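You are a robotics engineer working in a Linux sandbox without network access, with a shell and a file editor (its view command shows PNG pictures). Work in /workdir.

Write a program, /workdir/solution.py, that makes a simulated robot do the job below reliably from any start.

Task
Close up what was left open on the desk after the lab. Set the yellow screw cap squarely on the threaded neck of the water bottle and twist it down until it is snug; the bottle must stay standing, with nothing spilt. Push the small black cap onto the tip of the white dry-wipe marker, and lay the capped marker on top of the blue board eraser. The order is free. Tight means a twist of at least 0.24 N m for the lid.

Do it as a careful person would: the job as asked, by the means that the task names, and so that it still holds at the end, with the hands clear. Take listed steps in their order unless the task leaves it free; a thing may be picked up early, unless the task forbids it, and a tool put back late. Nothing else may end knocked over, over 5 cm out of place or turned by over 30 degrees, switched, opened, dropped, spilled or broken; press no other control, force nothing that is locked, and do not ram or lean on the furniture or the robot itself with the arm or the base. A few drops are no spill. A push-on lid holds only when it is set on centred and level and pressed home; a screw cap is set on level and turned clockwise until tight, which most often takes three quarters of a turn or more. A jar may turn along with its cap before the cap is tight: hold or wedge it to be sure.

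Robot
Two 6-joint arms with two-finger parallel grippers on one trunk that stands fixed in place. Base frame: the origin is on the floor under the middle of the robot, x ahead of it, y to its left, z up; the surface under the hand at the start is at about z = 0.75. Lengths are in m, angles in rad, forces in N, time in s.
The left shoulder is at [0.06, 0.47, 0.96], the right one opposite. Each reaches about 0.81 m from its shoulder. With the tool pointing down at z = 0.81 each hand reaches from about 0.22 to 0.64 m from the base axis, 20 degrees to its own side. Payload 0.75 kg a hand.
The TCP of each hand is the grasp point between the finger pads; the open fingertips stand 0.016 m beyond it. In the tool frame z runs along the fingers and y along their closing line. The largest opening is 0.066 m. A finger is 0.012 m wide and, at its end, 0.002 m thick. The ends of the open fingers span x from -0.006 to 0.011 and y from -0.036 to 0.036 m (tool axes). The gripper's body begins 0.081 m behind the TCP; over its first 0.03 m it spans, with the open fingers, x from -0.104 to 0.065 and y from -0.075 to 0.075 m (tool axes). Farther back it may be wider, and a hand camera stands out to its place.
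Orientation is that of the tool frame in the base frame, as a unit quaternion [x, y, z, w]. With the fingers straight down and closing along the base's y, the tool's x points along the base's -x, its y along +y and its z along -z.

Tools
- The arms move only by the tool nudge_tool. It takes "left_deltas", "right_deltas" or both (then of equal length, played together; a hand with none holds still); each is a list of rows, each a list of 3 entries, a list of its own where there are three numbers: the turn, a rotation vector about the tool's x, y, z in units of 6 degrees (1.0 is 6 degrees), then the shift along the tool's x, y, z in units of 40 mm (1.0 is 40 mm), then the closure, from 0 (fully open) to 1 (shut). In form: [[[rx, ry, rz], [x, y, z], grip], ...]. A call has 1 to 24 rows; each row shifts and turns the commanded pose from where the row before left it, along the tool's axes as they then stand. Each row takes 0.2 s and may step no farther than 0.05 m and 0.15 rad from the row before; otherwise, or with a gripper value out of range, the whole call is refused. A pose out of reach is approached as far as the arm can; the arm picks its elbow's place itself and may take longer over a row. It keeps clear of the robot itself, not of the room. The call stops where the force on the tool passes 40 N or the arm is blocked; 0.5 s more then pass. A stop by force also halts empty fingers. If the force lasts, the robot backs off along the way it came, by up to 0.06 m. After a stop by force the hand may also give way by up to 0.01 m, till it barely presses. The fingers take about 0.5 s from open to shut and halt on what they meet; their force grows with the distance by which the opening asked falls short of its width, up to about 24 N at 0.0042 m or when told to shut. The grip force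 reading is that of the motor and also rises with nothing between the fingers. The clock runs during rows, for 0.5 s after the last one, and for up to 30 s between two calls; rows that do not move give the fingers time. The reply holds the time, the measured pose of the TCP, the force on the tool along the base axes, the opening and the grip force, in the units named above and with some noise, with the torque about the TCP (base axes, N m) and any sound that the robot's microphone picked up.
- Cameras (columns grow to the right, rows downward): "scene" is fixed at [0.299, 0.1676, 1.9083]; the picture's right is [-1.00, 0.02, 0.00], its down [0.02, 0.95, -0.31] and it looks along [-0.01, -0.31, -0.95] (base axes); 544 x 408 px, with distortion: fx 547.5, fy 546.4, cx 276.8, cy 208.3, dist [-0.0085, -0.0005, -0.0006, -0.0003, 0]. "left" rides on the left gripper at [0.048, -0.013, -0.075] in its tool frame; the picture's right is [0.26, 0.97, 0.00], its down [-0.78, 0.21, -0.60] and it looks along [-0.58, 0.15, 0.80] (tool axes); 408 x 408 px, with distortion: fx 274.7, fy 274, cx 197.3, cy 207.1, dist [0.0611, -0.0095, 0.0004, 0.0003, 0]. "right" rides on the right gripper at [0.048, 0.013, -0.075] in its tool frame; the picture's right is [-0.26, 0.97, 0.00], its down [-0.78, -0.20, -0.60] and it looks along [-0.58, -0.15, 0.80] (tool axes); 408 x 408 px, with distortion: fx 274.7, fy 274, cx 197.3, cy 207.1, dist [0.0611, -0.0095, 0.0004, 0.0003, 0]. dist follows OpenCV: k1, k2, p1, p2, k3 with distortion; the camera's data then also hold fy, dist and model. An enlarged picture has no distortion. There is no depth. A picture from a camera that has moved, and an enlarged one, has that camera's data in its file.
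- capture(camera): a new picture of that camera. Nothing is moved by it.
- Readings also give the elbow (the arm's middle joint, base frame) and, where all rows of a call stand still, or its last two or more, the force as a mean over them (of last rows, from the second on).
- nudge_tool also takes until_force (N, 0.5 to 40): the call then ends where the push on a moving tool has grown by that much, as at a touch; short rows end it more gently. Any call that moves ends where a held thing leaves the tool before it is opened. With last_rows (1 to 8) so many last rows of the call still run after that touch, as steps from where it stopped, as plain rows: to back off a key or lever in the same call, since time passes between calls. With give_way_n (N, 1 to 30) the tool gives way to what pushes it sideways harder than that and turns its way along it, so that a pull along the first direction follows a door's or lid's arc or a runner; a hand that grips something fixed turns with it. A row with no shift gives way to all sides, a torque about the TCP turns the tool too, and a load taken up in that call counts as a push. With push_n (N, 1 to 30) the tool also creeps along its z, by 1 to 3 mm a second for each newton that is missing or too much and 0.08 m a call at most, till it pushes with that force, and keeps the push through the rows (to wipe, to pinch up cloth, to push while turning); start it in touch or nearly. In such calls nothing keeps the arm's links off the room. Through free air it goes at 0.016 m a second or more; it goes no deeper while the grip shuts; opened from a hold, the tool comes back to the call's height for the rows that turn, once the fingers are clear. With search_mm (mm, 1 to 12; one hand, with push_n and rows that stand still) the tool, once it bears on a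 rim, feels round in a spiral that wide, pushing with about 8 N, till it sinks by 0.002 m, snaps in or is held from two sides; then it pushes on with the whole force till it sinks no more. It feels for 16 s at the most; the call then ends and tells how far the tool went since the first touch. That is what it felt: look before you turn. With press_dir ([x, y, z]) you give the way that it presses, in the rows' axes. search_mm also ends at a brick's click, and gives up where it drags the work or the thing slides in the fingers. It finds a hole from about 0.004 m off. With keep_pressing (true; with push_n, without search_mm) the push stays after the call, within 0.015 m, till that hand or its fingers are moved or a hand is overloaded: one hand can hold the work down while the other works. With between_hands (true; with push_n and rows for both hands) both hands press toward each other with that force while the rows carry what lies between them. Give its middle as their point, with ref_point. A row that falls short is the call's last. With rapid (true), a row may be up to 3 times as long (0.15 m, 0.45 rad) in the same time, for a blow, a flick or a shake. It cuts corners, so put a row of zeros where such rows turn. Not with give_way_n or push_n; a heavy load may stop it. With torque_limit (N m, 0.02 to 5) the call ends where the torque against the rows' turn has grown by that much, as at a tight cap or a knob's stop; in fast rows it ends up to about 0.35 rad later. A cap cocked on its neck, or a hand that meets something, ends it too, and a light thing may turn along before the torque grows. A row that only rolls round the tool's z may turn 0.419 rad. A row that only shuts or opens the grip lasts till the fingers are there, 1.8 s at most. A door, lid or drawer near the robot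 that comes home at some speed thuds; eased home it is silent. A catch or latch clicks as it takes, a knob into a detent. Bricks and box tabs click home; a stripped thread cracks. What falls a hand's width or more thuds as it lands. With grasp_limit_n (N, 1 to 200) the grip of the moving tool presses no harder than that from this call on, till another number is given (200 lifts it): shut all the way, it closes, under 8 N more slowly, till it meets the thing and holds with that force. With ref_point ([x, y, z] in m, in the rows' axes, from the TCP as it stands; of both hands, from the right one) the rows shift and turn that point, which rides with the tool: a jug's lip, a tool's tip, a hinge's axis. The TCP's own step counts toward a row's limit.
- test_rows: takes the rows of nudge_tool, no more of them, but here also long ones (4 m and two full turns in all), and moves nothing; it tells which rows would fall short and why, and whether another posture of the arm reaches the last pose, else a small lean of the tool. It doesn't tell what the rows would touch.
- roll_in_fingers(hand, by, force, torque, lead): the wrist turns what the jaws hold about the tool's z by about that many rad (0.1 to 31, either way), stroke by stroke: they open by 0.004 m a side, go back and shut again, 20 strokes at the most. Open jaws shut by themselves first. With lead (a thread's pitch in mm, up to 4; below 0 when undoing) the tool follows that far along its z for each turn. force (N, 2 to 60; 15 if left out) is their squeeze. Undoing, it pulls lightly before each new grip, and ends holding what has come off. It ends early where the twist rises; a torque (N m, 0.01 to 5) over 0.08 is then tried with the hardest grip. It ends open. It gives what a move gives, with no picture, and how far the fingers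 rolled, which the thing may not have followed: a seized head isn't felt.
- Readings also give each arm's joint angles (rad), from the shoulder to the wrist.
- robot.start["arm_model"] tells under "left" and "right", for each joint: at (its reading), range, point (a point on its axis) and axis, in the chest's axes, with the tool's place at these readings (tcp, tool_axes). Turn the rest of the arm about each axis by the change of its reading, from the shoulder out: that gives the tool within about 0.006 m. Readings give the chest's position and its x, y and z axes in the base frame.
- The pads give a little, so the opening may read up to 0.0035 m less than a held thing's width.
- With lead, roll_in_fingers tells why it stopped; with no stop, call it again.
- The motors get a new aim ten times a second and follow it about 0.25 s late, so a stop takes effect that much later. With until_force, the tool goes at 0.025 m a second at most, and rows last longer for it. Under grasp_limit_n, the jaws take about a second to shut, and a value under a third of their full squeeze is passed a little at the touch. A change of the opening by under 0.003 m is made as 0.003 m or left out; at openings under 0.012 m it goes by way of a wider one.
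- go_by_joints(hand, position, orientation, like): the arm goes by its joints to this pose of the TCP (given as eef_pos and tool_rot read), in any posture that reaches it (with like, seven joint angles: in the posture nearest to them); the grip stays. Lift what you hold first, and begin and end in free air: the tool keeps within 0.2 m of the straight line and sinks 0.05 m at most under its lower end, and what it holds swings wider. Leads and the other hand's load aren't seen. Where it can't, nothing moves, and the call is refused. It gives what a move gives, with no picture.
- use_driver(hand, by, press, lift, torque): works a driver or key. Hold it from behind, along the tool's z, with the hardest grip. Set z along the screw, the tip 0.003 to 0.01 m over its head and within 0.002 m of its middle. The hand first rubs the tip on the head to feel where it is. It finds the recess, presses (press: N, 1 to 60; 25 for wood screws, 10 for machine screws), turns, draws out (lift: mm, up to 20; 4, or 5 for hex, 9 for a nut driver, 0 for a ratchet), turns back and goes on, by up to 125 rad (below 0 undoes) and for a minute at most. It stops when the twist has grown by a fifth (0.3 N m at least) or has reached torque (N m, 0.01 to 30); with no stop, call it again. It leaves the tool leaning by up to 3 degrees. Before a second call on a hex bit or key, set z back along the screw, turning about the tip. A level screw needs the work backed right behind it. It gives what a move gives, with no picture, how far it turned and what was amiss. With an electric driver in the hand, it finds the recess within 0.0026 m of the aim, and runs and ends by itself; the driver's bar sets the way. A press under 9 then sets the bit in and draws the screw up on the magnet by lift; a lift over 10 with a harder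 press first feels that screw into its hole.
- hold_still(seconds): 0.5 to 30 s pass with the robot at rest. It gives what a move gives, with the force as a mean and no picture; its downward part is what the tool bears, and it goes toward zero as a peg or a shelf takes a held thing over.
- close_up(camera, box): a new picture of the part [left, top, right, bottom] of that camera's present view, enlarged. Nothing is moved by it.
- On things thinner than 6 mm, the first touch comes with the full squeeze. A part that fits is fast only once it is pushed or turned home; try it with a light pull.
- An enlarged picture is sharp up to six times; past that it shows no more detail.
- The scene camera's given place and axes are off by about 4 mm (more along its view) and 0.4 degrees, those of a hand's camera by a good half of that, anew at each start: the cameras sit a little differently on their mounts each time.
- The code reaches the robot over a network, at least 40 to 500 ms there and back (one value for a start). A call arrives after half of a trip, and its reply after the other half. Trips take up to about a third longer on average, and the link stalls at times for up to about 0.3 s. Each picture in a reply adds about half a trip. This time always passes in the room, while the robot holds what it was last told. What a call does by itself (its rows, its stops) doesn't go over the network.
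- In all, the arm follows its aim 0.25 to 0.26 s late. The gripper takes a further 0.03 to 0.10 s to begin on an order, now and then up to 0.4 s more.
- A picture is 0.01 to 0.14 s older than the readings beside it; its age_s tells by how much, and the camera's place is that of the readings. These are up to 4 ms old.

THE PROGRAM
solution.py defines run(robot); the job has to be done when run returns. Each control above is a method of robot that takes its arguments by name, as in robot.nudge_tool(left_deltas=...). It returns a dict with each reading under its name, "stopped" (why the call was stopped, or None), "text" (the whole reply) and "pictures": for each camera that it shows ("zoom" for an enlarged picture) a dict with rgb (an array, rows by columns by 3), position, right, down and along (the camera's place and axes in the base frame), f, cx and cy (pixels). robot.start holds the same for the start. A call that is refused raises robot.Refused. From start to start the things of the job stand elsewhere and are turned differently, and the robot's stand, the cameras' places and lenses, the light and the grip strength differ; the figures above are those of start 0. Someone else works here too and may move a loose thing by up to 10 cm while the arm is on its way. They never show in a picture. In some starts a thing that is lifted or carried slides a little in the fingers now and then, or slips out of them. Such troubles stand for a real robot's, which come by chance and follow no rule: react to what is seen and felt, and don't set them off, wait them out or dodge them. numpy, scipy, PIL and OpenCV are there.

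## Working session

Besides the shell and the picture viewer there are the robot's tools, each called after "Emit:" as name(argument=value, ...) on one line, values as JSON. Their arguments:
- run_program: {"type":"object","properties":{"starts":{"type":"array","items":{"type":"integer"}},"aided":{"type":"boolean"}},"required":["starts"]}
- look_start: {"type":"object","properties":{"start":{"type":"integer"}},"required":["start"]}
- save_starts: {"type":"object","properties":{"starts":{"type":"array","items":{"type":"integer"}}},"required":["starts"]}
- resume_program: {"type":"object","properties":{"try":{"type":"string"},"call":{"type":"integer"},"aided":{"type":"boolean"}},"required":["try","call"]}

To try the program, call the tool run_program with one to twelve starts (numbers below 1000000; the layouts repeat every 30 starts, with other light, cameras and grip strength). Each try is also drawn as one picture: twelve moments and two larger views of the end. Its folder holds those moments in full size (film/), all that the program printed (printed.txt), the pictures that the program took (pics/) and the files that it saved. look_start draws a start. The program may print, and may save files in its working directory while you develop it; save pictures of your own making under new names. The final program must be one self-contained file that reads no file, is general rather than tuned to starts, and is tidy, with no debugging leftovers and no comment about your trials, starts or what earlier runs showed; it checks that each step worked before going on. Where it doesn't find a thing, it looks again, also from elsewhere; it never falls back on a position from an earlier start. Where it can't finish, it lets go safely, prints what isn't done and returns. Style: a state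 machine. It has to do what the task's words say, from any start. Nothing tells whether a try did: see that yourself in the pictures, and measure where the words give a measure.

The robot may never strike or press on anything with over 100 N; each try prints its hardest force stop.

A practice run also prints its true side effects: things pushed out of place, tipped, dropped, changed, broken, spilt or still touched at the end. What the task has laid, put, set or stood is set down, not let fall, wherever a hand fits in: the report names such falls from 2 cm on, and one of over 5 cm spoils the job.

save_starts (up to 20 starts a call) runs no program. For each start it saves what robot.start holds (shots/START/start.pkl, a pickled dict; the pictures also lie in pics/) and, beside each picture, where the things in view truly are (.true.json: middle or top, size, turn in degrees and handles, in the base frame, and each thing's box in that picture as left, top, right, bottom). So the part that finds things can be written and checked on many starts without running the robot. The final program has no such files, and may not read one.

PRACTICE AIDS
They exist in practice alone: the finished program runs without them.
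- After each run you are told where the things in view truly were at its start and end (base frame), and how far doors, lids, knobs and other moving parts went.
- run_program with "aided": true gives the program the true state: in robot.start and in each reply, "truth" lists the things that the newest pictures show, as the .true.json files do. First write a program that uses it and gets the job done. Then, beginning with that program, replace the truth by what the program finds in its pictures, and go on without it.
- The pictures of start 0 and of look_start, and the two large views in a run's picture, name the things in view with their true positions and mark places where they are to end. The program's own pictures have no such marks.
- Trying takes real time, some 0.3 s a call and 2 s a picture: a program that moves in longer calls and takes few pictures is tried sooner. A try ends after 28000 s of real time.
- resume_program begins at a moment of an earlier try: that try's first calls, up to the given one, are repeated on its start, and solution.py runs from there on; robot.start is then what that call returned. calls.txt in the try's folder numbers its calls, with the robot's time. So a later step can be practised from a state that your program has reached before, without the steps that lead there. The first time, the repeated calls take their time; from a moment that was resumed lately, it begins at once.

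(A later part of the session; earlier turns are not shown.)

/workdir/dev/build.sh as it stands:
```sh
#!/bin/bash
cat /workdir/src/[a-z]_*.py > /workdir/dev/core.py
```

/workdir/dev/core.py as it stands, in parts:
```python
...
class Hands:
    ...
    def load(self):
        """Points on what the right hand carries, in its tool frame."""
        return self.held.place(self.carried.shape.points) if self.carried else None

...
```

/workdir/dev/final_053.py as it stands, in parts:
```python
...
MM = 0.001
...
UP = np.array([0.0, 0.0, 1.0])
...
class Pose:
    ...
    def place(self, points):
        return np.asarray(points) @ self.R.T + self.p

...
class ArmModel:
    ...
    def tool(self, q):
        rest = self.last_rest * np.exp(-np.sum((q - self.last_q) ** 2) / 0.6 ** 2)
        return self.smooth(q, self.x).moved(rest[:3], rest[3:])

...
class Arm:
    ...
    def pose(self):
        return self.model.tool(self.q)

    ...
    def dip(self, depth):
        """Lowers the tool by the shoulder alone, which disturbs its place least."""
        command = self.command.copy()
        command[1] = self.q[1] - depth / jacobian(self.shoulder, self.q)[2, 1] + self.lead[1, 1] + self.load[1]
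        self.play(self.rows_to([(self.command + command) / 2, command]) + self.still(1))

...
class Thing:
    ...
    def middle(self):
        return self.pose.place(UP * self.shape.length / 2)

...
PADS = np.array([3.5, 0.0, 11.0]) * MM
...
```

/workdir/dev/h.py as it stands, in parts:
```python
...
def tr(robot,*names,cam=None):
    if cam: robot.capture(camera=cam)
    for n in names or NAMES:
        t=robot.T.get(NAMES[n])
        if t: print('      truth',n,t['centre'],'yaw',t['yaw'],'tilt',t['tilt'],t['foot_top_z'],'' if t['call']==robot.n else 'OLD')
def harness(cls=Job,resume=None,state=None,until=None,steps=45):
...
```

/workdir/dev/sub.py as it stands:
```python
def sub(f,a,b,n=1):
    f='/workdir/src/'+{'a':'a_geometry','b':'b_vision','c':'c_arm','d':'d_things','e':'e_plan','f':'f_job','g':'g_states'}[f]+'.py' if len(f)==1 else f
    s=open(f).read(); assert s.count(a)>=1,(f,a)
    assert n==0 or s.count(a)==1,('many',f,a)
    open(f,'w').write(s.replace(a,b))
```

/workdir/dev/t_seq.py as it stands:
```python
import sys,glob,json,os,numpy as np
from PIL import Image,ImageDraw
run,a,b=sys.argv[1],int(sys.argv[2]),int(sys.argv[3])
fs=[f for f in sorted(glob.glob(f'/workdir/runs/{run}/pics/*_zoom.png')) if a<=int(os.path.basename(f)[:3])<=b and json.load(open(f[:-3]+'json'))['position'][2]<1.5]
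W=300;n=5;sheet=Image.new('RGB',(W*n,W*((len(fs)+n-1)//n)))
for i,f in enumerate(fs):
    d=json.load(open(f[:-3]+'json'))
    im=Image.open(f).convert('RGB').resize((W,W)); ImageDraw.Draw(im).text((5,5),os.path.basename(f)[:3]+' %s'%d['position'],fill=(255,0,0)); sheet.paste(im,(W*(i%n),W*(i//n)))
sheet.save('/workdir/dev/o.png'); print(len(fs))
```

Emit:
resume_program(try="053_start837", call=269, aided=true)

```text
start 837: the program ran to its end; ended at 341 s after 9 calls; force stops 0; side effects: board eraser is still touched; board marker does not stay where it was left; picture: runs/054_start837/film.png
truly, at the start (base frame, m): dry-wipe marker middle [0.541, -0.073, 0.758], turned -45.0 degrees; board eraser middle [0.29, -0.136, 0.764], turned 60.0 degrees; water bottle middle [0.373, -0.215, 0.856], turned 53.0 degrees; microphone mute key middle [0.264, -0.539, 0.925], slid to -0.0 (shut 0.0, open 0.002); microphone head middle [0.264, -0.539, 0.87], turned to -0.0 degrees (shut 0.0, open 35.0); monitor screen middle [0.565, -0.657, 1.033], turned to -0.0 degrees (shut 0.0, open 15.0); lid middle [0.241, -0.311, 0.756], turned -45.0 degrees; kit leaflet middle [0.386, -0.442, 0.751], its own corners [[0.296, -0.453, 0.75], [0.366, -0.531, 0.751], [0.476, -0.432, 0.75], [0.406, -0.354, 0.75]], 100% lying open; desk microphone middle [0.264, -0.539, 0.8], turned -45.0 degrees
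truly, at the end (base frame, m): dry-wipe marker middle [0.295, -0.127, 0.785], turned -31.0 degrees; board eraser middle [0.288, -0.133, 0.763], turned 60.0 degrees; water bottle middle [0.394, -0.228, 0.856], turned 53.0 degrees; marker cap middle [0.324, -0.079, 0.787], turned 150.0 degrees; lid middle [0.241, -0.311, 0.756], turned -45.0 degrees; top left desk drawer middle [0.503, -0.165, 0.614], slid to 0.0 (shut 0.0, open 0.4); kit leaflet middle [0.386, -0.442, 0.751], its own corners [[0.296, -0.453, 0.75], [0.366, -0.531, 0.751], [0.476, -0.432, 0.75], [0.406, -0.354, 0.75]], 100% lying open; phone home key middle [0.504, -0.433, 0.761], slid to -0.0 (shut 0.0, open 0.002); middle left desk drawer middle [0.503, -0.165, 0.465], slid to 0.0 (shut 0.0, open 0.4); desk microphone middle [0.264, -0.539, 0.8], turned -45.0 degrees; microphone head middle [0.264, -0.539, 0.87], turned to -0.0 degrees (shut 0.0, open 35.0); pen middle [0.534, -0.488, 0.765], turned -42.0 degrees; microphone mute key middle [0.264, -0.539, 0.925], slid to -0.0 (shut 0.0, open 0.002); mobile phone middle [0.55, -0.479, 0.755], turned -45.0 degrees
truly, parts that move: microphone mute key slides from 0 (shut) to 2 (open) mm: -0 at the start, -0 to -0 on the way, -0 at the end; microphone head turns from 0 (shut) to 35 (open) degrees: -0 at the start, -0 to -0 on the way, -0 at the end; monitor screen turns from 0 (shut) to 15 (open) degrees: -0 at the start, -0 to -0 on the way, -0 at the end; phone home key slides from 0 (shut) to 2 (open) mm: -0 at the start, -0 to -0 on the way, -0 at the end; top left desk drawer slides from 0 (shut) to 400 (open) mm: 0 at the start, 0 to 0 on the way, 0 at the end; middle left desk drawer slides from 0 (shut) to 400 (open) mm: 0 at the start, 0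 to 0 on the way, 0 at the end
start [0.3031, -0.1341, 0.7913] [-0.499, 0.866, -0.025, -0.024] [-3.5, -4.1, 3.6] 0.0156
     dry-wipe marker [0.295, -0.128, 0.785] -30.0 90
     board eraser [0.29, -0.135, 0.763] 60.0 0
open 0.70 [0.3031, -0.134, 0.791] [-0.498, 0.866, -0.025, -0.026] [-6.6, -8.2, 3.1] 0.0194
     dry-wipe marker [0.296, -0.129, 0.785] -30.0 90
     board eraser [0.288, -0.134, 0.763] 60.0 0
open 0.60 [0.304, -0.1334, 0.7914] [-0.499, 0.866, -0.025, -0.024] [-5.1, -6.8, 7.8] 0.0264
     dry-wipe marker [0.296, -0.128, 0.785] -30.0 90
     board eraser [0.288, -0.133, 0.763] 60.0 0
open 0.50 [0.3042, -0.1335, 0.7918] [-0.499, 0.866, -0.025, -0.024] [-4.4, -5.2, 4.2] 0.0334
     dry-wipe marker [0.295, -0.127, 0.785] -31.0 90
     board eraser [0.288, -0.133, 0.763] 60.0 0
```

```bash
cd /workdir && cp dev/final_053.py solution.py && ls runs/054*/pics
```

```text
308_right.json
308_right.png
309_zoom.json
309_zoom.png
311_right.json
311_right.png
313_right.json
313_right.png
315_right.json
315_right.png
316_zoom.json
316_zoom.png
```

View /workdir/runs/053_start810/film.png

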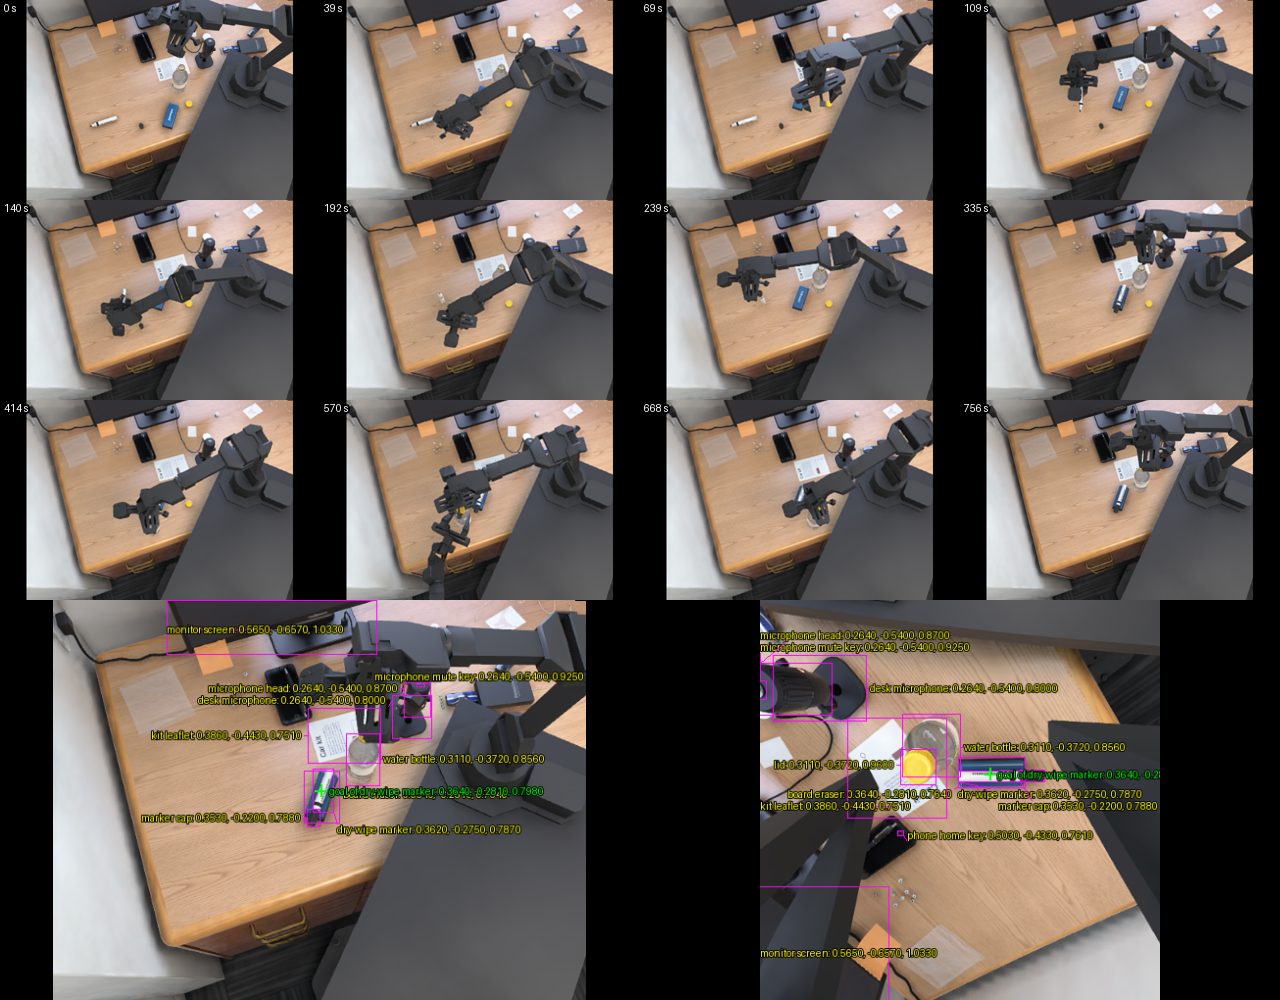

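```bash
cd /workdir && python - <<'E'
import glob,json,os,numpy as np
for run in ('runs/053_start810','runs/053_start821'):
    calls=[l.split() for l in open(run+'/calls.txt')]
    cu=[c for c in calls if c[-1]=='close_up']
    fs=sorted(glob.glob(run+'/pics/*_zoom.json'))
    for c,f in zip(cu,fs):
        d=json.load(open(f))
        if np.linalg.norm(np.array(d['position'])-[0.24,-0.3283,1.2046])<0.04: print(run,'survey at call',c[0],c[1],'pic',os.path.basename(f)[:3])
E
```

```text
runs/053_start810 survey at call 8 11.8 pic 010
runs/053_start810 survey at call 26 54.8 pic 034
runs/053_start810 survey at call 548 733.0 pic 598
runs/053_start821 survey at call 8 9.8 pic 009
runs/053_start821 survey at call 261 334.5 pic 298
runs/053_start821 survey at call 602 686.6 pic 652
```

```bash
cd /workdir/dev && python t_seq.py 053_start810 566 598
```

```text
12
```

View /workdir/dev/o.png

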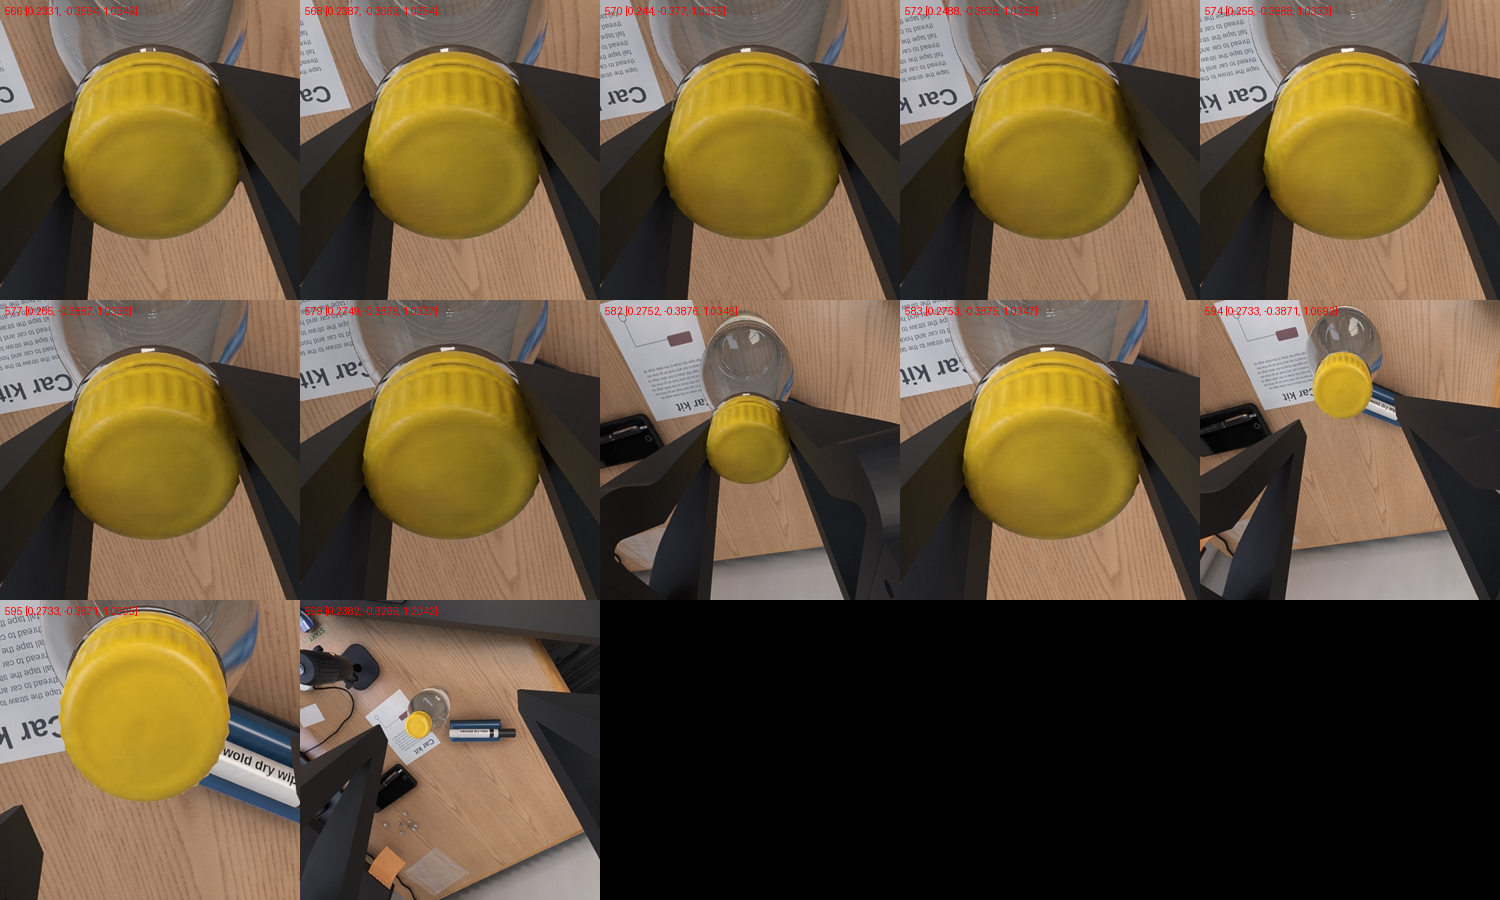

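```bash
cd /workdir && cmp solution.py dev/final_053.py && echo "solution is final_053"; diff -r src src_bak_053 && echo "src unchanged"; ls -d runs/05*; cd dev && cat > ed5.py <<'E'
from sub import sub
sub('f','''        """Carries the thing to a goal pose, on the desk or on a support, and sets it down there."""
''','''        """Carries the thing to a goal pose, on the desk or on a support, and sets it down there.

        A support gives, so it is barely pressed; else the fingertips would rest on it and drag it as they open.
        """
''')
sub('f','''        for _ in range(3):
            if arm.pose.p[2] > tool.p[2] - MM:
                arm.dip(arm.pose.p[2] - tool.p[2] + 2 * MM)
''','''        lowest = tool.p[2] - (2 if support is None else 0.3) * MM
        for _ in range(3):
            if arm.pose.p[2] > lowest + MM:
                arm.dip(arm.pose.p[2] - lowest)
''')
E
python ed5.py; cd ..; bash dev/build.sh; cat > solution.py <<'E'
import sys; sys.path.insert(0,'/workdir/dev')
from h import *
class V(Verbose):
    def let_go(self):
        if self.carried is self.marker and self.marker.middle[2]>0.78 and self.marker.lies:
            print('   BEFORE OPEN believed marker z %.1f'%((self.right.pose@self.held).place(PADS*0+UP*0.06)[2]*1e3)); tr(self.robot,'marker','eraser',cam='right')
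            super().let_go(); print('   AFTER'); tr(self.robot,'marker','eraser',cam='right')
        else: super().let_go()
    def lay_on_eraser(self):
        super().lay_on_eraser(); return None
run=harness(V,steps=90)
E
```

```text
solution is final_053
src unchanged
runs/050_start600
runs/050_start601
runs/050_start603
runs/050_start604
runs/050_start607
runs/050_start610
runs/050_start613
runs/050_start615
runs/050_start619
runs/050_start622
runs/050_start625
runs/050_start628
runs/051_start722
runs/051_start725
runs/051_start726
runs/051_start728
runs/051_start729
runs/051_start731
runs/051_start732
runs/051_start734
runs/051_start736
runs/052_start731
runs/053_start731
runs/053_start810
runs/053_start821
runs/053_start827
runs/053_start828
runs/053_start830
runs/053_start831
runs/053_start833
runs/053_start834
runs/053_start836
runs/053_start837
runs/053_start839
runs/054_start837
```

Emit:
run_program(starts=[837,615,736,728,833,722], aided=true)

```text
start 837: the program ran to its end; ended at 399 s after 307 calls; force stops 0; side effects: none; picture: runs/055_start837/film.png
truly, at the start (base frame, m): dry-wipe marker middle [0.541, -0.073, 0.758], turned -45.0 degrees; board eraser middle [0.29, -0.136, 0.764], turned 60.0 degrees; water bottle middle [0.373, -0.215, 0.856], turned 53.0 degrees; microphone mute key middle [0.264, -0.539, 0.925], slid to -0.0 (shut 0.0, open 0.002); microphone head middle [0.264, -0.539, 0.87], turned to -0.0 degrees (shut 0.0, open 35.0); monitor screen middle [0.565, -0.657, 1.033], turned to -0.0 degrees (shut 0.0, open 15.0); lid middle [0.241, -0.311, 0.756], turned -45.0 degrees; kit leaflet middle [0.386, -0.442, 0.751], its own corners [[0.296, -0.453, 0.75], [0.366, -0.531, 0.751], [0.476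, -0.432, 0.75], [0.406, -0.354, 0.75]], 100% lying open; desk microphone middle [0.264, -0.539, 0.8], turned -45.0 degrees
truly, at the end (base frame, m): dry-wipe marker middle [0.275, -0.199, 0.787], turned -30.0 degrees; board eraser middle [0.272, -0.208, 0.764], turned 60.0 degrees; water bottle middle [0.392, -0.232, 0.856], turned 53.0 degrees; marker cap middle [0.302, -0.15, 0.788], turned 151.0 degrees; lid middle [0.241, -0.311, 0.756], turned -45.0 degrees; kit leaflet middle [0.386, -0.442, 0.751], its own corners [[0.296, -0.453, 0.75], [0.366, -0.531, 0.751], [0.476, -0.432, 0.75], [0.406, -0.354, 0.75]], 100% lying open; top left desk drawer middle [0.503, -0.165, 0.614], slid to 0.0 (shut 0.0, open 0.4); phone home key middle [0.504, -0.433, 0.761], slid to -0.0 (shut 0.0, open 0.002); microphone head middle [0.264, -0.539, 0.87], turned to -0.0 degrees (shut 0.0, open 35.0); desk microphone middle [0.264, -0.539, 0.8], turned -45.0 degrees; microphone mute key middle [0.264, -0.539, 0.925], slid to -0.0 (shut 0.0, open 0.002); pen middle [0.534, -0.488, 0.765], turned -42.0 degrees; mobile phone middle [0.55, -0.479, 0.755], turned -45.0 degrees; middle left desk drawer middle [0.503, -0.165, 0.465], slid to 0.0 (shut 0.0, open 0.4); microphone cord middle [0.398, -0.617, 0.781]
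truly, parts that move: microphone mute key slides from 0 (shut) to 2 (open) mm: -0 at the start, -0 to -0 on the way, -0 at the end; microphone head turns from 0 (shut) to 35 (open) degrees: -0 at the start, -0 to -0 on the way, -0 at the end; monitor screen turns from 0 (shut) to 15 (open) degrees: -0 at the start, -0 to -0 on the way, -0 at the end; phone home key slides from 0 (shut) to 2 (open) mm: -0 at the start, -0 to -0 on the way, -0 at the end; top left desk drawer slides from 0 (shut) to 400 (open) mm: 0 at the start, 0 to 0 on the way, 0 at the end; blue car rear right wheel turns from 0 (shut) to 360 (open) degrees: 2.1 at the start, 2.1 to 2.1 on the way, 2.1 at the end; middle left desk drawer slides from 0 (shut) to 400 (open) mm: 0 at the start, 0 to 0 on the way, 0 at the end

start 615: the program ran to its end; ended at 270 s after 229 calls; force stops 0; side effects: none; picture: runs/055_start615/film.png
truly, at the start (base frame, m): dry-wipe marker middle [0.541, -0.073, 0.758], turned -45.0 degrees; board eraser middle [0.432, -0.214, 0.764], turned 18.0 degrees; water bottle middle [0.311, -0.337, 0.856], turned -135.0 degrees; microphone mute key middle [0.264, -0.539, 0.925], slid to -0.0 (shut 0.0, open 0.002); microphone head middle [0.264, -0.539, 0.87], turned to -0.0 degrees (shut 0.0, open 35.0); monitor screen middle [0.565, -0.657, 1.033], turned to -0.0 degrees (shut 0.0, open 15.0); kit leaflet middle [0.386, -0.442, 0.751], its own corners [[0.296, -0.453, 0.75], [0.366, -0.531, 0.751], [0.476, -0.432, 0.75], [0.406, -0.354, 0.75]], 100% lying open; lid middle [0.241, -0.311, 0.756], turned -45.0 degrees; phone home key middle [0.504, -0.433, 0.761], slid to -0.0 (shut 0.0, open 0.002); desk microphone middle [0.264,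 -0.539, 0.8], turned -45.0 degrees; microphone cord middle [0.398, -0.617, 0.781]; pen middle [0.534, -0.488, 0.765], turned -42.0 degrees; mobile phone middle [0.55, -0.479, 0.755], turned -45.0 degrees
truly, at the end (base frame, m): dry-wipe marker middle [0.441, -0.215, 0.787], turned -73.0 degrees; board eraser middle [0.434, -0.221, 0.764], turned 17.0 degrees; water bottle middle [0.311, -0.337, 0.856], turned -135.0 degrees; marker cap middle [0.494, -0.2, 0.787], turned -73.0 degrees; top left desk drawer middle [0.503, -0.165, 0.614], slid to 0.0 (shut 0.0, open 0.4); lid middle [0.241, -0.311, 0.756], turned -45.0 degrees; kit leaflet middle [0.386, -0.442, 0.751], its own corners [[0.296, -0.453, 0.75], [0.366, -0.531, 0.751], [0.476, -0.432, 0.75], [0.406, -0.354, 0.75]], 100% lying open; pen middle [0.534, -0.488, 0.765], turned -42.0 degrees; mobile phone middle [0.55, -0.479, 0.755], turned -45.0 degrees; white bead middle [0.67, -0.403, 0.753], turned -5.0 degrees; sticky note leaf middle [0.719, -0.449, 0.839], its own corners [[0.729, -0.409, 0.817], [0.678, -0.46, 0.817], [0.702, -0.484, 0.866], [0.753, -0.433, 0.866]], 61% lying open; microphone head middle [0.264, -0.539, 0.87], turned to -0.0 degrees (shut 0.0, open 35.0); middle left desk drawer middle [0.503, -0.165, 0.465], slid to 0.0 (shut 0.0, open 0.4); sticky note middle [0.728, -0.459, 0.866], turned -45.0 degrees; desk microphone middle [0.264, -0.539, 0.8], turned -45.0 degrees; microphone mute key middle [0.264, -0.539, 0.925], slid to -0.0 (shut 0.0, open 0.002)
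truly, parts that move: microphone mute key slides from 0 (shut) to 2 (open) mm: -0 at the start, -0 to -0 on the way, -0 at the end; microphone head turns from 0 (shut) to 35 (open) degrees: -0 at the start, -0 to -0 on the way, -0 at the end; monitor screen turns from 0 (shut) to 15 (open) degrees: -0 at the start, -0 to -0 on the way, -0 at the end; phone home key slides from 0 (shut) to 2 (open) mm: -0 at the start, -0 to -0 on the way, -0 at the end; top left desk drawer slides from 0 (shut) to 400 (open) mm: 0 at the start, 0 to 0 on the way, 0 at the end; blue car rear right wheel turns from 0 (shut) to 360 (open) degrees: 2.1 at the start, 2.1 to 2.1 on the way, 2.1 at the end; middle left desk drawer slides from 0 (shut) to 400 (open) mm: 0 at the start, 0 to 0 on the way, 0 at the end

start 736: the program ran to its end; ended at 362 s after 303 calls; force stops 0; side effects: none; picture: runs/055_start736/film.png
truly, at the start (base frame, m): dry-wipe marker middle [0.541, -0.073, 0.758], turned -45.0 degrees; board eraser middle [0.314, -0.194, 0.764], turned 53.0 degrees; water bottle middle [0.452, -0.279, 0.856], turned 26.0 degrees; microphone mute key middle [0.264, -0.539, 0.925], slid to -0.0 (shut 0.0, open 0.002); microphone head middle [0.264, -0.539, 0.87], turned to -0.0 degrees (shut 0.0, open 35.0); lid middle [0.241, -0.311, 0.756], turned -45.0 degrees; marker cap middle [0.383, -0.128, 0.767], turned -45.0 degrees; kit leaflet middle [0.386, -0.442, 0.751], its own corners [[0.296, -0.453, 0.75], [0.366, -0.531, 0.751], [0.476, -0.432, 0.75], [0.406, -0.354, 0.75]], 100% lying open
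truly, at the end (base frame, m): dry-wipe marker middle [0.321, -0.185, 0.787], turned -36.0 degrees; board eraser middle [0.314, -0.194, 0.764], turned 53.0 degrees; water bottle middle [0.454, -0.284, 0.856], turned 26.0 degrees; marker cap middle [0.355, -0.141, 0.787], turned -36.0 degrees; lid middle [0.241, -0.311, 0.756], turned -45.0 degrees; top left desk drawer middle [0.503, -0.165, 0.614], slid to 0.0 (shut 0.0, open 0.4); kit leaflet middle [0.386, -0.442, 0.751], its own corners [[0.296, -0.453, 0.75], [0.366, -0.531, 0.751], [0.476, -0.432, 0.75], [0.406, -0.354, 0.75]], 100% lying open; microphone head middle [0.264, -0.539, 0.87], turned to -0.0 degrees (shut 0.0, open 35.0); pen middle [0.534, -0.488, 0.765], turned -42.0 degrees; desk microphone middle [0.264, -0.539, 0.8], turned -45.0 degrees; microphone mute key middle [0.264, -0.539, 0.925], slid to -0.0 (shut 0.0, open 0.002); mobile phone middle [0.55, -0.479, 0.755], turned -45.0 degrees; middle left desk drawer middle [0.503, -0.165, 0.465], slid to 0.0 (shut 0.0, open 0.4)
truly, parts that move: microphone mute key slides from 0 (shut) to 2 (open) mm: -0 at the start, -0 to -0 on the way, -0 at the end; microphone head turns from 0 (shut) to 35 (open) degrees: -0 at the start, -0 to -0 on the way, -0 at the end; monitor screen turns from 0 (shut) to 15 (open) degrees: -0 at the start, -0 to -0 on the way, -0 at the end; phone home key slides from 0 (shut) to 2 (open) mm: -0 at the start, -0 to -0 on the way, -0 at the end; top left desk drawer slides from 0 (shut) to 400 (open) mm: 0 at the start, 0 to 0 on the way, 0 at the end; blue car rear right wheel turns from 0 (shut) to 360 (open) degrees: 2.1 at the start, 2.1 to 2.1 on the way, 2.1 at the end; middle left desk drawer slides from 0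 (shut) to 400 (open) mm: 0 at the start, 0 to 0 on the way, 0 at the end

start 728: the program ran to its end; ended at 614 s after 505 calls; force stops 0; side effects: none; picture: runs/055_start728/film.png
truly, at the start (base frame, m): dry-wipe marker middle [0.541, -0.073, 0.758], turned -45.0 degrees; board eraser middle [0.457, -0.197, 0.764], turned -58.0 degrees; water bottle middle [0.301, -0.366, 0.856], turned 139.0 degrees; microphone mute key middle [0.264, -0.54, 0.925], slid to -0.0 (shut 0.0, open 0.002); microphone head middle [0.264, -0.54, 0.87], turned to -0.0 degrees (shut 0.0, open 35.0); lid middle [0.24, -0.311, 0.756], turned -45.0 degrees; desk microphone middle [0.264, -0.54, 0.8], turned -45.0 degrees; kit leaflet middle [0.386, -0.443, 0.751], its own corners [[0.296, -0.453, 0.75], [0.366, -0.531, 0.751], [0.476, -0.432, 0.75], [0.406, -0.354, 0.75]], 100% lying open; monitor screen middle [0.565, -0.657, 1.033], turned to -0.0 degrees (shut 0.0, open 15.0); phone home key middle [0.503, -0.433, 0.761], slid to -0.0 (shut 0.0, open 0.002); microphone cord middle [0.398, -0.617, 0.781]; blue car rear right wheel middle [0.185, -0.628, 0.756], turned to 2.1 degrees (shut 0.0, open 360.0); marker cap middle [0.383, -0.128, 0.767], turned -45.0 degrees; white bottle cap middle [0.301, -0.654, 0.76], turned -45.0 degrees; pen middle [0.534, -0.489, 0.765], turned -42.0 degrees; blue toy car middle [0.172, -0.649, 0.762], turned -146.0 degrees
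truly, at the end (base frame, m): dry-wipe marker middle [0.442, -0.194, 0.787], turned 33.0 degrees; board eraser middle [0.457, -0.198, 0.764], turned -58.0 degrees; water bottle middle [0.301, -0.366, 0.856], turned 140.0 degrees; lid middle [0.301, -0.366, 0.96], turned 69.0 degrees; microphone mute key middle [0.264, -0.54, 0.925], slid to -0.0 (shut 0.0, open 0.002); microphone head middle [0.264, -0.54, 0.87], turned to -0.0 degrees (shut 0.0, open 35.0); kit leaflet middle [0.386, -0.443, 0.751], its own corners [[0.296, -0.453, 0.75], [0.366, -0.531, 0.751], [0.476, -0.432, 0.75], [0.406, -0.354, 0.75]], 100% lying open; marker cap middle [0.413, -0.147, 0.787], turned 34.0 degrees; desk microphone middle [0.264, -0.54, 0.8], turned -45.0 degrees; phone home key middle [0.503, -0.433, 0.761], slid to -0.0 (shut 0.0, open 0.002); monitor screen middle [0.565, -0.657, 1.033], turned to -0.0 degrees (shut 0.0, open 15.0)
truly, parts that move: microphone mute key slides from 0 (shut) to 2 (open) mm: -0 at the start, -0 to -0 on the way, -0 at the end; microphone head turns from 0 (shut) to 35 (open) degrees: -0 at the start, -0 to -0 on the way, -0 at the end; monitor screen turns from 0 (shut) to 15 (open) degrees: -0 at the start, -0 to -0 on the way, -0 at the end; phone home key slides from 0 (shut) to 2 (open) mm: -0 at the start, -0 to -0 on the way, -0 at the end; blue car rear right wheel turns from 0 (shut) to 360 (open) degrees: 2.1 at the start, 2.1 to 2.1 on the way, 2.1 at the end; top left desk drawer slides from 0 (shut) to 400 (open) mm: 0 at the start, 0 to 0 on the way, 0 at the end; middle left desk drawer slides from 0 (shut) to 400 (open) mm: 0 at the start, 0 to 0 on the way, 0 at the end

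start 833: the program ran to its end; ended at 231 s after 199 calls; force stops 0; side effects: none; picture: runs/055_start833/film.png
truly, at the start (base frame, m): dry-wipe marker middle [0.541, -0.073, 0.758], turned -45.0 degrees; board eraser middle [0.394, -0.213, 0.764], turned -119.0 degrees; water bottle middle [0.315, -0.329, 0.856], turned 133.0 degrees; monitor screen middle [0.565, -0.657, 1.033], turned to -0.0 degrees (shut 0.0, open 15.0); kit leaflet middle [0.386, -0.443, 0.751], its own corners [[0.296, -0.453, 0.75], [0.366, -0.531, 0.751], [0.476, -0.432, 0.75], [0.406, -0.354, 0.75]], 100% lying open; phone home key middle [0.503, -0.433, 0.761], slid to -0.0 (shut 0.0, open 0.002); desk microphone middle [0.264, -0.54, 0.8], turned -45.0 degrees; microphone cord middle [0.398, -0.617, 0.781]; pen middle [0.534, -0.489, 0.765], turned -42.0 degrees; lid middle [0.24, -0.311, 0.756], turned -45.0 degrees; mobile phone middle [0.55, -0.479, 0.755], turned -45.0 degrees; white bottle cap middle [0.301, -0.654, 0.76], turned -45.0 degrees; paper scrap middle [0.38, -0.663, 0.751], its own corners [[0.349, -0.644, 0.751], [0.374, -0.698, 0.751], [0.41, -0.681, 0.751], [0.385, -0.627, 0.75]], 100% lying open; sticky note middle [0.728, -0.459, 0.866], turned -45.0 degrees; white bead middle [0.622, -0.43, 0.753], turned 115.0 degrees; sticky note leaf middle [0.718, -0.45, 0.839], its own corners [[0.729, -0.409, 0.817], [0.678, -0.46, 0.817], [0.702, -0.484, 0.866], [0.753, -0.433, 0.866]], 61% lying open
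truly, at the end (base frame, m): dry-wipe marker middle [0.398, -0.204, 0.787], turned 151.0 degrees; board eraser middle [0.393, -0.213, 0.764], turned -119.0 degrees; water bottle middle [0.315, -0.329, 0.856], turned 133.0 degrees; marker cap middle [0.424, -0.155, 0.788], turned 151.0 degrees; lid middle [0.24, -0.311, 0.756], turned -45.0 degrees; top left desk drawer middle [0.503, -0.165, 0.614], slid to 0.0 (shut 0.0, open 0.4); kit leaflet middle [0.386, -0.443, 0.751], its own corners [[0.296, -0.453, 0.75], [0.366, -0.531, 0.751], [0.476, -0.432, 0.75], [0.406, -0.354, 0.75]], 100% lying open; middle left desk drawer middle [0.503, -0.165, 0.465], slid to 0.0 (shut 0.0, open 0.4); microphone head middle [0.264, -0.54, 0.87], turned to -0.0 degrees (shut 0.0, open 35.0); desk microphone middle [0.264, -0.54, 0.8], turned -45.0 degrees; open bead bag middle [0.825, -0.328, 0.759]
truly, parts that move: monitor screen turns from 0 (shut) to 15 (open) degrees: -0 at the start, -0 to -0 on the way, -0 at the end; phone home key slides from 0 (shut) to 2 (open) mm: -0 at the start, -0 to -0 on the way, -0 at the end; microphone mute key slides from 0 (shut) to 2 (open) mm: -0 at the start, -0 to -0 on the way, -0 at the end; microphone head turns from 0 (shut) to 35 (open) degrees: -0 at the start, -0 to -0 on the way, -0 at the end; top left desk drawer slides from 0 (shut) to 400 (open) mm: 0 at the start, 0 to 0 on the way, 0 at the end; blue car rear right wheel turns from 0 (shut) to 360 (open) degrees: 2.1 at the start, 2.1 to 2.1 on the way, 2.1 at the end; middle left desk drawer slides from 0 (shut) to 400 (open) mm: 0 at the start, 0 to 0 on the way, 0 at the end

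start 722: the program ran to its end; ended at 275 s after 203 calls; force stops 0; side effects: none; picture: runs/055_start722/film.png
truly, at the start (base frame, m): dry-wipe marker middle [0.541, -0.073, 0.758], turned -45.0 degrees; board eraser middle [0.463, -0.254, 0.764], turned -98.0 degrees; water bottle middle [0.318, -0.365, 0.856], turned 115.0 degrees; microphone mute key middle [0.264, -0.539, 0.925], slid to -0.0 (shut 0.0, open 0.002); microphone head middle [0.264, -0.539, 0.87], turned to -0.0 degrees (shut 0.0, open 35.0); lid middle [0.241, -0.311, 0.756], turned -45.0 degrees
truly, at the end (base frame, m): dry-wipe marker middle [0.466, -0.243, 0.787], turned -7.0 degrees; board eraser middle [0.463, -0.254, 0.764], turned -98.0 degrees; water bottle middle [0.318, -0.365, 0.856], turned 115.0 degrees; marker cap middle [0.473, -0.188, 0.786], turned 170.0 degrees; top left desk drawer middle [0.503, -0.165, 0.614], slid to 0.0 (shut 0.0, open 0.4); kit leaflet middle [0.386, -0.442, 0.751], its own corners [[0.296, -0.453, 0.75], [0.366, -0.531, 0.751], [0.476, -0.432, 0.75], [0.406, -0.354, 0.75]], 100% lying open; lid middle [0.241, -0.311, 0.756], turned -45.0 degrees; pen middle [0.534, -0.488, 0.765], turned -42.0 degrees; mobile phone middle [0.55, -0.479, 0.755], turned -45.0 degrees; sticky note leaf middle [0.719, -0.449, 0.839], its own corners [[0.729, -0.409, 0.817], [0.678, -0.46, 0.817], [0.702, -0.484, 0.866], [0.753, -0.433, 0.866]], 61% lying open; sticky note middle [0.728, -0.459, 0.866], turned -45.0 degrees; middle left desk drawer middle [0.503, -0.165, 0.465], slid to 0.0 (shut 0.0, open 0.4); open bead bag middle [0.825, -0.328, 0.759]; microphone head middle [0.264, -0.539, 0.87], turned to -0.0 degrees (shut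 0.0, open 35.0); desk microphone middle [0.264, -0.539, 0.8], turned -45.0 degrees; microphone mute key middle [0.264, -0.539, 0.925], slid to -0.0 (shut 0.0, open 0.002)
truly, parts that move: microphone mute key slides from 0 (shut) to 2 (open) mm: -0 at the start, -0 to -0 on the way, -0 at the end; microphone head turns from 0 (shut) to 35 (open) degrees: -0 at the start, -0 to -0 on the way, -0 at the end; monitor screen turns from 0 (shut) to 15 (open) degrees: -0 at the start, -0 to -0 on the way, -0 at the end; phone home key slides from 0 (shut) to 2 (open) mm: -0 at the start, -0 to -0 on the way, -0 at the end; top right desk drawer slides from 0 (shut) to 400 (open) mm: 0 at the start, 0 to 0 on the way, 0 at the end; top left desk drawer slides from 0 (shut) to 400 (open) mm: 0 at the start, 0 to 0 on the way, 0 at the end; blue car rear right wheel turns from 0 (shut) to 360 (open) degrees: 2.1 at the start, 2.1 to 2.1 on the way, 2.1 at the end; middle left desk drawer slides from 0 (shut) to 400 (open) mm: 0 at the start, 0 to 0 on the way, 0 at the end
```

```bash
cd /workdir && cp dev/final_053.py solution.py; for d in $(ls -d runs/055_*); do echo $d; grep -A14 'BEFORE OPEN' $d/out.txt | grep -v 'look\|fit'; grep -E '^[a-z_]+: ' $d/out.txt; done
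```

```text
runs/055_start615
   BEFORE OPEN believed marker z 786.4
      truth marker [0.44, -0.212, 0.787] yaw -71.0 tilt 90 [0.775, 0.799] 
      truth eraser [0.432, -0.214, 0.764] yaw 18.0 tilt 0 [0.75, 0.778] 
      truth marker [0.441, -0.215, 0.787] yaw -73.0 tilt 90 [0.777, 0.797] 
      believed [ 453.02 -223.41  786.5 ]
   AFTER
      truth marker [0.441, -0.215, 0.787] yaw -73.0 tilt 90 [0.777, 0.797] 
      truth eraser [0.434, -0.221, 0.764] yaw 17.0 tilt 0 [0.75, 0.778] 
== end call 229 t 268.7 real 383
runs/055_start722
   BEFORE OPEN believed marker z 787.0
      truth marker [0.464, -0.243, 0.788] yaw -8.0 tilt 90 [0.775, 0.8] 
      truth eraser [0.463, -0.254, 0.764] yaw -98.0 tilt 0 [0.75, 0.778] 
      truth marker [0.466, -0.243, 0.787] yaw -7.0 tilt 90 [0.775, 0.799] 
      believed [ 460.9  -233.29  786.5 ]
   AFTER
      truth marker [0.466, -0.243, 0.787] yaw -7.0 tilt 90 [0.775, 0.799] 
      truth eraser [0.463, -0.254, 0.764] yaw -98.0 tilt 0 [0.75, 0.778] 
== end call 203 t 272.4 real 375
runs/055_start728
   BEFORE OPEN believed marker z 787.1
      truth marker [0.45, -0.19, 0.787] yaw 39.0 tilt 88 [0.774, 0.8] 
      truth eraser [0.457, -0.197, 0.763] yaw -58.0 tilt 0 [0.749, 0.777] 
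      truth marker [0.442, -0.194, 0.787] yaw 33.0 tilt 90 [0.775, 0.798] 
      believed [ 440.   -183.48  786.5 ]
   AFTER
      truth marker [0.442, -0.194, 0.787] yaw 33.0 tilt 90 [0.775, 0.798] 
      truth eraser [0.457, -0.198, 0.764] yaw -58.0 tilt 0 [0.75, 0.778] 
lay_on_eraser: the marker is not where it was
== recover call 185 t 237.6 real 318
== survey call 185 t 237.6 real 318
lay_on_eraser: the marker is not where it was
runs/055_start736
   BEFORE OPEN believed marker z 786.9
      truth marker [0.321, -0.185, 0.788] yaw -37.0 tilt 90 [0.778, 0.797] 
      truth eraser [0.314, -0.194, 0.764] yaw 53.0 tilt 0 [0.75, 0.778] 
      truth marker [0.321, -0.185, 0.787] yaw -36.0 tilt 89 [0.777, 0.797] 
      believed [ 330.94 -185.05  786.5 ]
   AFTER
      truth marker [0.321, -0.185, 0.787] yaw -36.0 tilt 89 [0.777, 0.797] 
      truth eraser [0.314, -0.194, 0.764] yaw 53.0 tilt 0 [0.75, 0.778] 
== end call 303 t 361.3 real 480
lay_down: the marker is not where it was
runs/055_start833
   BEFORE OPEN believed marker z 789.5
      truth marker [0.398, -0.204, 0.782] yaw 151.0 tilt 89 [0.77, 0.795] 
      truth eraser [0.393, -0.213, 0.762] yaw -119.0 tilt 0 [0.747, 0.776] 
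      truth marker [0.398, -0.204, 0.787] yaw 151.0 tilt 90 [0.775, 0.799] 
      believed [ 401.08 -205.51  786.5 ]
   AFTER
      truth marker [0.398, -0.204, 0.787] yaw 151.0 tilt 90 [0.775, 0.799] 
      truth eraser [0.393, -0.213, 0.764] yaw -119.0 tilt 0 [0.75, 0.778] 
== end call 199 t 230.1 real 305
runs/055_start837
   BEFORE OPEN believed marker z 786.6
      truth marker [0.275, -0.199, 0.787] yaw -30.0 tilt 90 [0.776, 0.798] 
      truth eraser [0.272, -0.208, 0.764] yaw 60.0 tilt 0 [0.75, 0.778] 
      truth marker [0.275, -0.199, 0.787] yaw -30.0 tilt 90 [0.776, 0.798] 
      believed [ 281.86 -203.47  786.5 ]
   AFTER
      truth marker [0.275, -0.199, 0.787] yaw -30.0 tilt 90 [0.776, 0.798] 
      truth eraser [0.272, -0.208, 0.764] yaw 60.0 tilt 0 [0.75, 0.778] 
== end call 307 t 398.0 real 520
set_cap_on: the eraser has been moved
```

```bash
cd /workdir; cmp solution.py dev/final_053.py && echo "solution is final_053"; for s in 615 833; do echo "=== $s"; sed -n '/^== lay_on_eraser/,$p' runs/055_start$s/out.txt | cut -c1-210; done; echo; grep -h -A1 '^== lay_on_eraser' runs/055_start*/out.txt | grep pick | cut -c1-220
```

```text
solution is final_053
=== 615
== lay_on_eraser call 191 t 228.8 real 324
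   marker pick p[0.555, -0.322, 0.768] lean0 az90 q[ 1.3  0.   1.  -1.3] | put p[0.452, -0.223, 0.796] lean0 az18 q[1.6 0.  0.9 0.2]
      look 195 right True [ 0.1  -0.5  -0.05] [0.01 0.19 0.07]
      fit 196 fit_resting [-0.11  1.24  0.  ] [ 0.    0.   -0.32] 0.79 0.87
      fit 196 fit_resting [-0.11  1.2   0.  ] [ 0.    0.   -0.31] 0.79 0.86
      look 199 right True [ 0.33  0.27 -0.35] [0.08 0.07 0.1 ]
      fit 200 fit_resting [0.34 0.29 0.  ] [0.   0.   0.04] 0.77 0.89
      fit 200 fit_resting [0.34 0.28 0.  ] [0.   0.   0.04] 0.77 0.89
      settle True in 7 208 err [-0.56  0.45 -0.6 ] [0.06 0.23 0.11] F [-14.4, -4.4, 4.9] T [-0.01, -0.34, 0.03] w 0.0336
      grip 209 0.0157 33.0
      fit 211 fit_in_hand [ 0.41 -0.34 -0.1 ] [0.2  0.01 0.09] 0.47 0.98
      in hand True moved [ 0.34 -0.3  -0.14] [-0.01 -0.2  -0.09] middle [ 554.36 -319.6   804.81] tilt 89.9 az 90
      truth marker [0.545, -0.312, 0.804] yaw 0.0 tilt 90 [0.793, 0.816] 
      look 214 right True [-1.66 -0.51 -0.47] [-0.14  0.02 -0.01]
      fit 215 fit_resting [-0.11 -0.57  0.  ] [0.   0.   0.26] 0.51 0.62
      fit 215 fit_resting [-0.11 -0.56  0.  ] [0.   0.   0.27] 0.51 0.62
      look 218 right True [1.09 0.64 0.38] [ 0.09 -0.17 -0.03]
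      fit 219 fit_in_hand [-0.31 -0.05  0.4 ] [-0.03  0.08 -0.03] 0.47 0.97
      in hand True moved [ 0.32  0.01 -0.3 ] [0.   0.08 0.03] middle [ 452.91 -223.95  830.34] tilt 90.3 az 18
      truth marker [0.44, -0.213, 0.83] yaw -72.0 tilt 90 [0.819, 0.842] 
      hover True in 2 221 err [0.9  0.2  1.79] [ 0.16 -0.36 -0.09] F [9.6, 6.6, -1.3] T [-0.17, 0.11, 0.07] w 0.0157
   BEFORE OPEN believed marker z 786.4
      truth marker [0.44, -0.212, 0.787] yaw -71.0 tilt 90 [0.775, 0.799] 
      truth eraser [0.432, -0.214, 0.764] yaw 18.0 tilt 0 [0.75, 0.778] 
      truth marker [0.441, -0.215, 0.787] yaw -73.0 tilt 90 [0.777, 0.797] 
      believed [ 453.02 -223.41  786.5 ]
   AFTER
      truth marker [0.441, -0.215, 0.787] yaw -73.0 tilt 90 [0.777, 0.797] 
      truth eraser [0.434, -0.221, 0.764] yaw 17.0 tilt 0 [0.75, 0.778] 
      look 228 right True [0.   0.12 0.  ] [ 0.05  0.07 -0.04]
      fit 229 fit_resting [-0.81 -0.73  0.  ] [ 0.    0.   -1.88] 0.77 0.92
      fit 229 fit_resting [-0.8  -0.73  0.  ] [ 0.    0.   -1.88] 0.77 0.92
== end call 229 t 268.7 real 383
=== 833
== lay_on_eraser call 162 t 186.5 real 248
   marker pick p[0.54, -0.266, 0.813] lean50 az105 q[1.3 0.9 1.3 1. ] | put p[0.398, -0.21, 0.798] lean40 az-119 q[ 1.1 -0.2  1.8  2.8]
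      look 169 right True [-0.59  0.18 -0.37] [0.07 0.23 0.1 ]
      fit 170 fit_resting [ 2.92 -7.    0.  ] [ 0.  0. -0.] 0.69 0.52
      fit 170 fit_resting [ 1.84 -4.96  0.  ] [ 0.  0. -0.] 0.67 0.51
      settle True in 8 179 err [0.05 0.24 0.08] [0.05 0.35 0.49] F [-21.3, -0.6, 4.5] T [-0.02, -0.25, -0.34] w 0.0329
      grip 180 0.0154 32.8
      fit 182 fit_in_hand [ 0.48 -0.82 -0.12] [-1.13 -0.23 -0.  ] 0.38 0.43
      fit 182 fit_in_hand [ 0.48 -0.98 -0.77] [-1.12 -0.2  -0.01] 0.42 0.36
      fit 182 fit_in_hand [ 0.37 -1.2  -0.48] [-1.18 -0.16 -0.01] 0.50 0.28
      fit 182 fit_in_hand [ 0.4  -1.28  2.28] [-1.23 -0.2  -0.01] 0.51 0.27
      in hand False moved [0. 0. 0.] [0. 0. 0.] middle [ 543.56 -262.    862.19] tilt 0.3 az 113
      truth marker [0.541, -0.25, 0.857] yaw -124.0 tilt 0 [0.796, 0.918] 
      look 185 right True [ 0.03 -0.02  0.17] [-0.06 -0.01  0.08]
      fit 186 fit_in_hand [ 0.32  0.02 -7.32] [ 2.32 -1.26  0.1 ] 0.39 0.47
      fit 186 fit_in_hand [ 0.67  0.75 -6.2 ] [ 3.48 -1.9   0.27] 0.39 0.41
      fit 186 fit_in_hand [ 0.17 -0.38  2.65] [ 0.46 -0.27  0.18] 0.38 0.68
      fit 186 fit_in_hand [-0.28 -0.67  7.36] [-2.21  1.2   0.05] 0.36 0.40
      in hand False moved [0. 0. 0.] [0. 0. 0.] middle [ 403.36 -204.05  836.69] tilt 89.4 az 62
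      truth marker [0.401, -0.203, 0.829] yaw 152.0 tilt 89 [0.817, 0.842] 
      hover True in 3 189 err [2.07 1.6  4.95] [ 0.35 -0.79 -0.  ] F [16.3, 15.3, 0.3] T [-0.31, 0.12, 0.0] w 0.0154
   BEFORE OPEN believed marker z 789.5
      truth marker [0.398, -0.204, 0.782] yaw 151.0 tilt 89 [0.77, 0.795] 
      truth eraser [0.393, -0.213, 0.762] yaw -119.0 tilt 0 [0.747, 0.776] 
      truth marker [0.398, -0.204, 0.787] yaw 151.0 tilt 90 [0.775, 0.799] 
      believed [ 401.08 -205.51  786.5 ]
   AFTER
      truth marker [0.398, -0.204, 0.787] yaw 151.0 tilt 90 [0.775, 0.799] 
      truth eraser [0.393, -0.213, 0.764] yaw -119.0 tilt 0 [0.75, 0.778] 
      look 198 right True [-0.1  -0.25 -0.02] [ 0.04  0.03 -0.05]
      fit 199 fit_resting [-1.59 -2.06  0.  ] [0.   0.   0.24] 0.61 0.89
      fit 199 fit_resting [-1.56 -2.02  0.  ] [0.   0.   0.24] 0.61 0.89
== end call 199 t 230.1 real 305

   marker pick p[0.555, -0.322, 0.768] lean0 az90 q[ 1.3  0.   1.  -1.3] | put p[0.452, -0.223, 0.796] lean0 az18 q[1.6 0.  0.9 0.2]
   marker pick p[0.333, -0.215, 0.812] lean55 az-105 q[ 1.3 -0.3  1.9 -0.3] | put p[0.46, -0.239, 0.798] lean35 az-98 q[ 1.1 -0.4  1.6  2.5]
   marker pick p[0.316, -0.213, 0.812] lean55 az-105 q[ 1.3 -0.3  1.9 -0.3] | put p[0.444, -0.187, 0.798] lean35 az-58 q[ 1.4 -0.6  1.2  2.2]
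   marker pick p[0.492, -0.18, 0.768] lean15 az-66 q[ 1.2 -0.3  1.2 -1.2] | put p[0.331, -0.186, 0.796] lean15 az-127 q[ 1.7 -0.   1.1 -0.1]
   marker pick p[0.54, -0.266, 0.813] lean50 az105 q[1.3 0.9 1.3 1. ] | put p[0.398, -0.21, 0.798] lean40 az-119 q[ 1.1 -0.2  1.8  2.8]
   marker pick p[0.564, -0.285, 0.768] lean0 az-135 q[1.2 0.  1.1 2.7] | put p[0.284, -0.206, 0.796] lean0 az60 q[ 2.1 -0.   0.7 -0.2]
```

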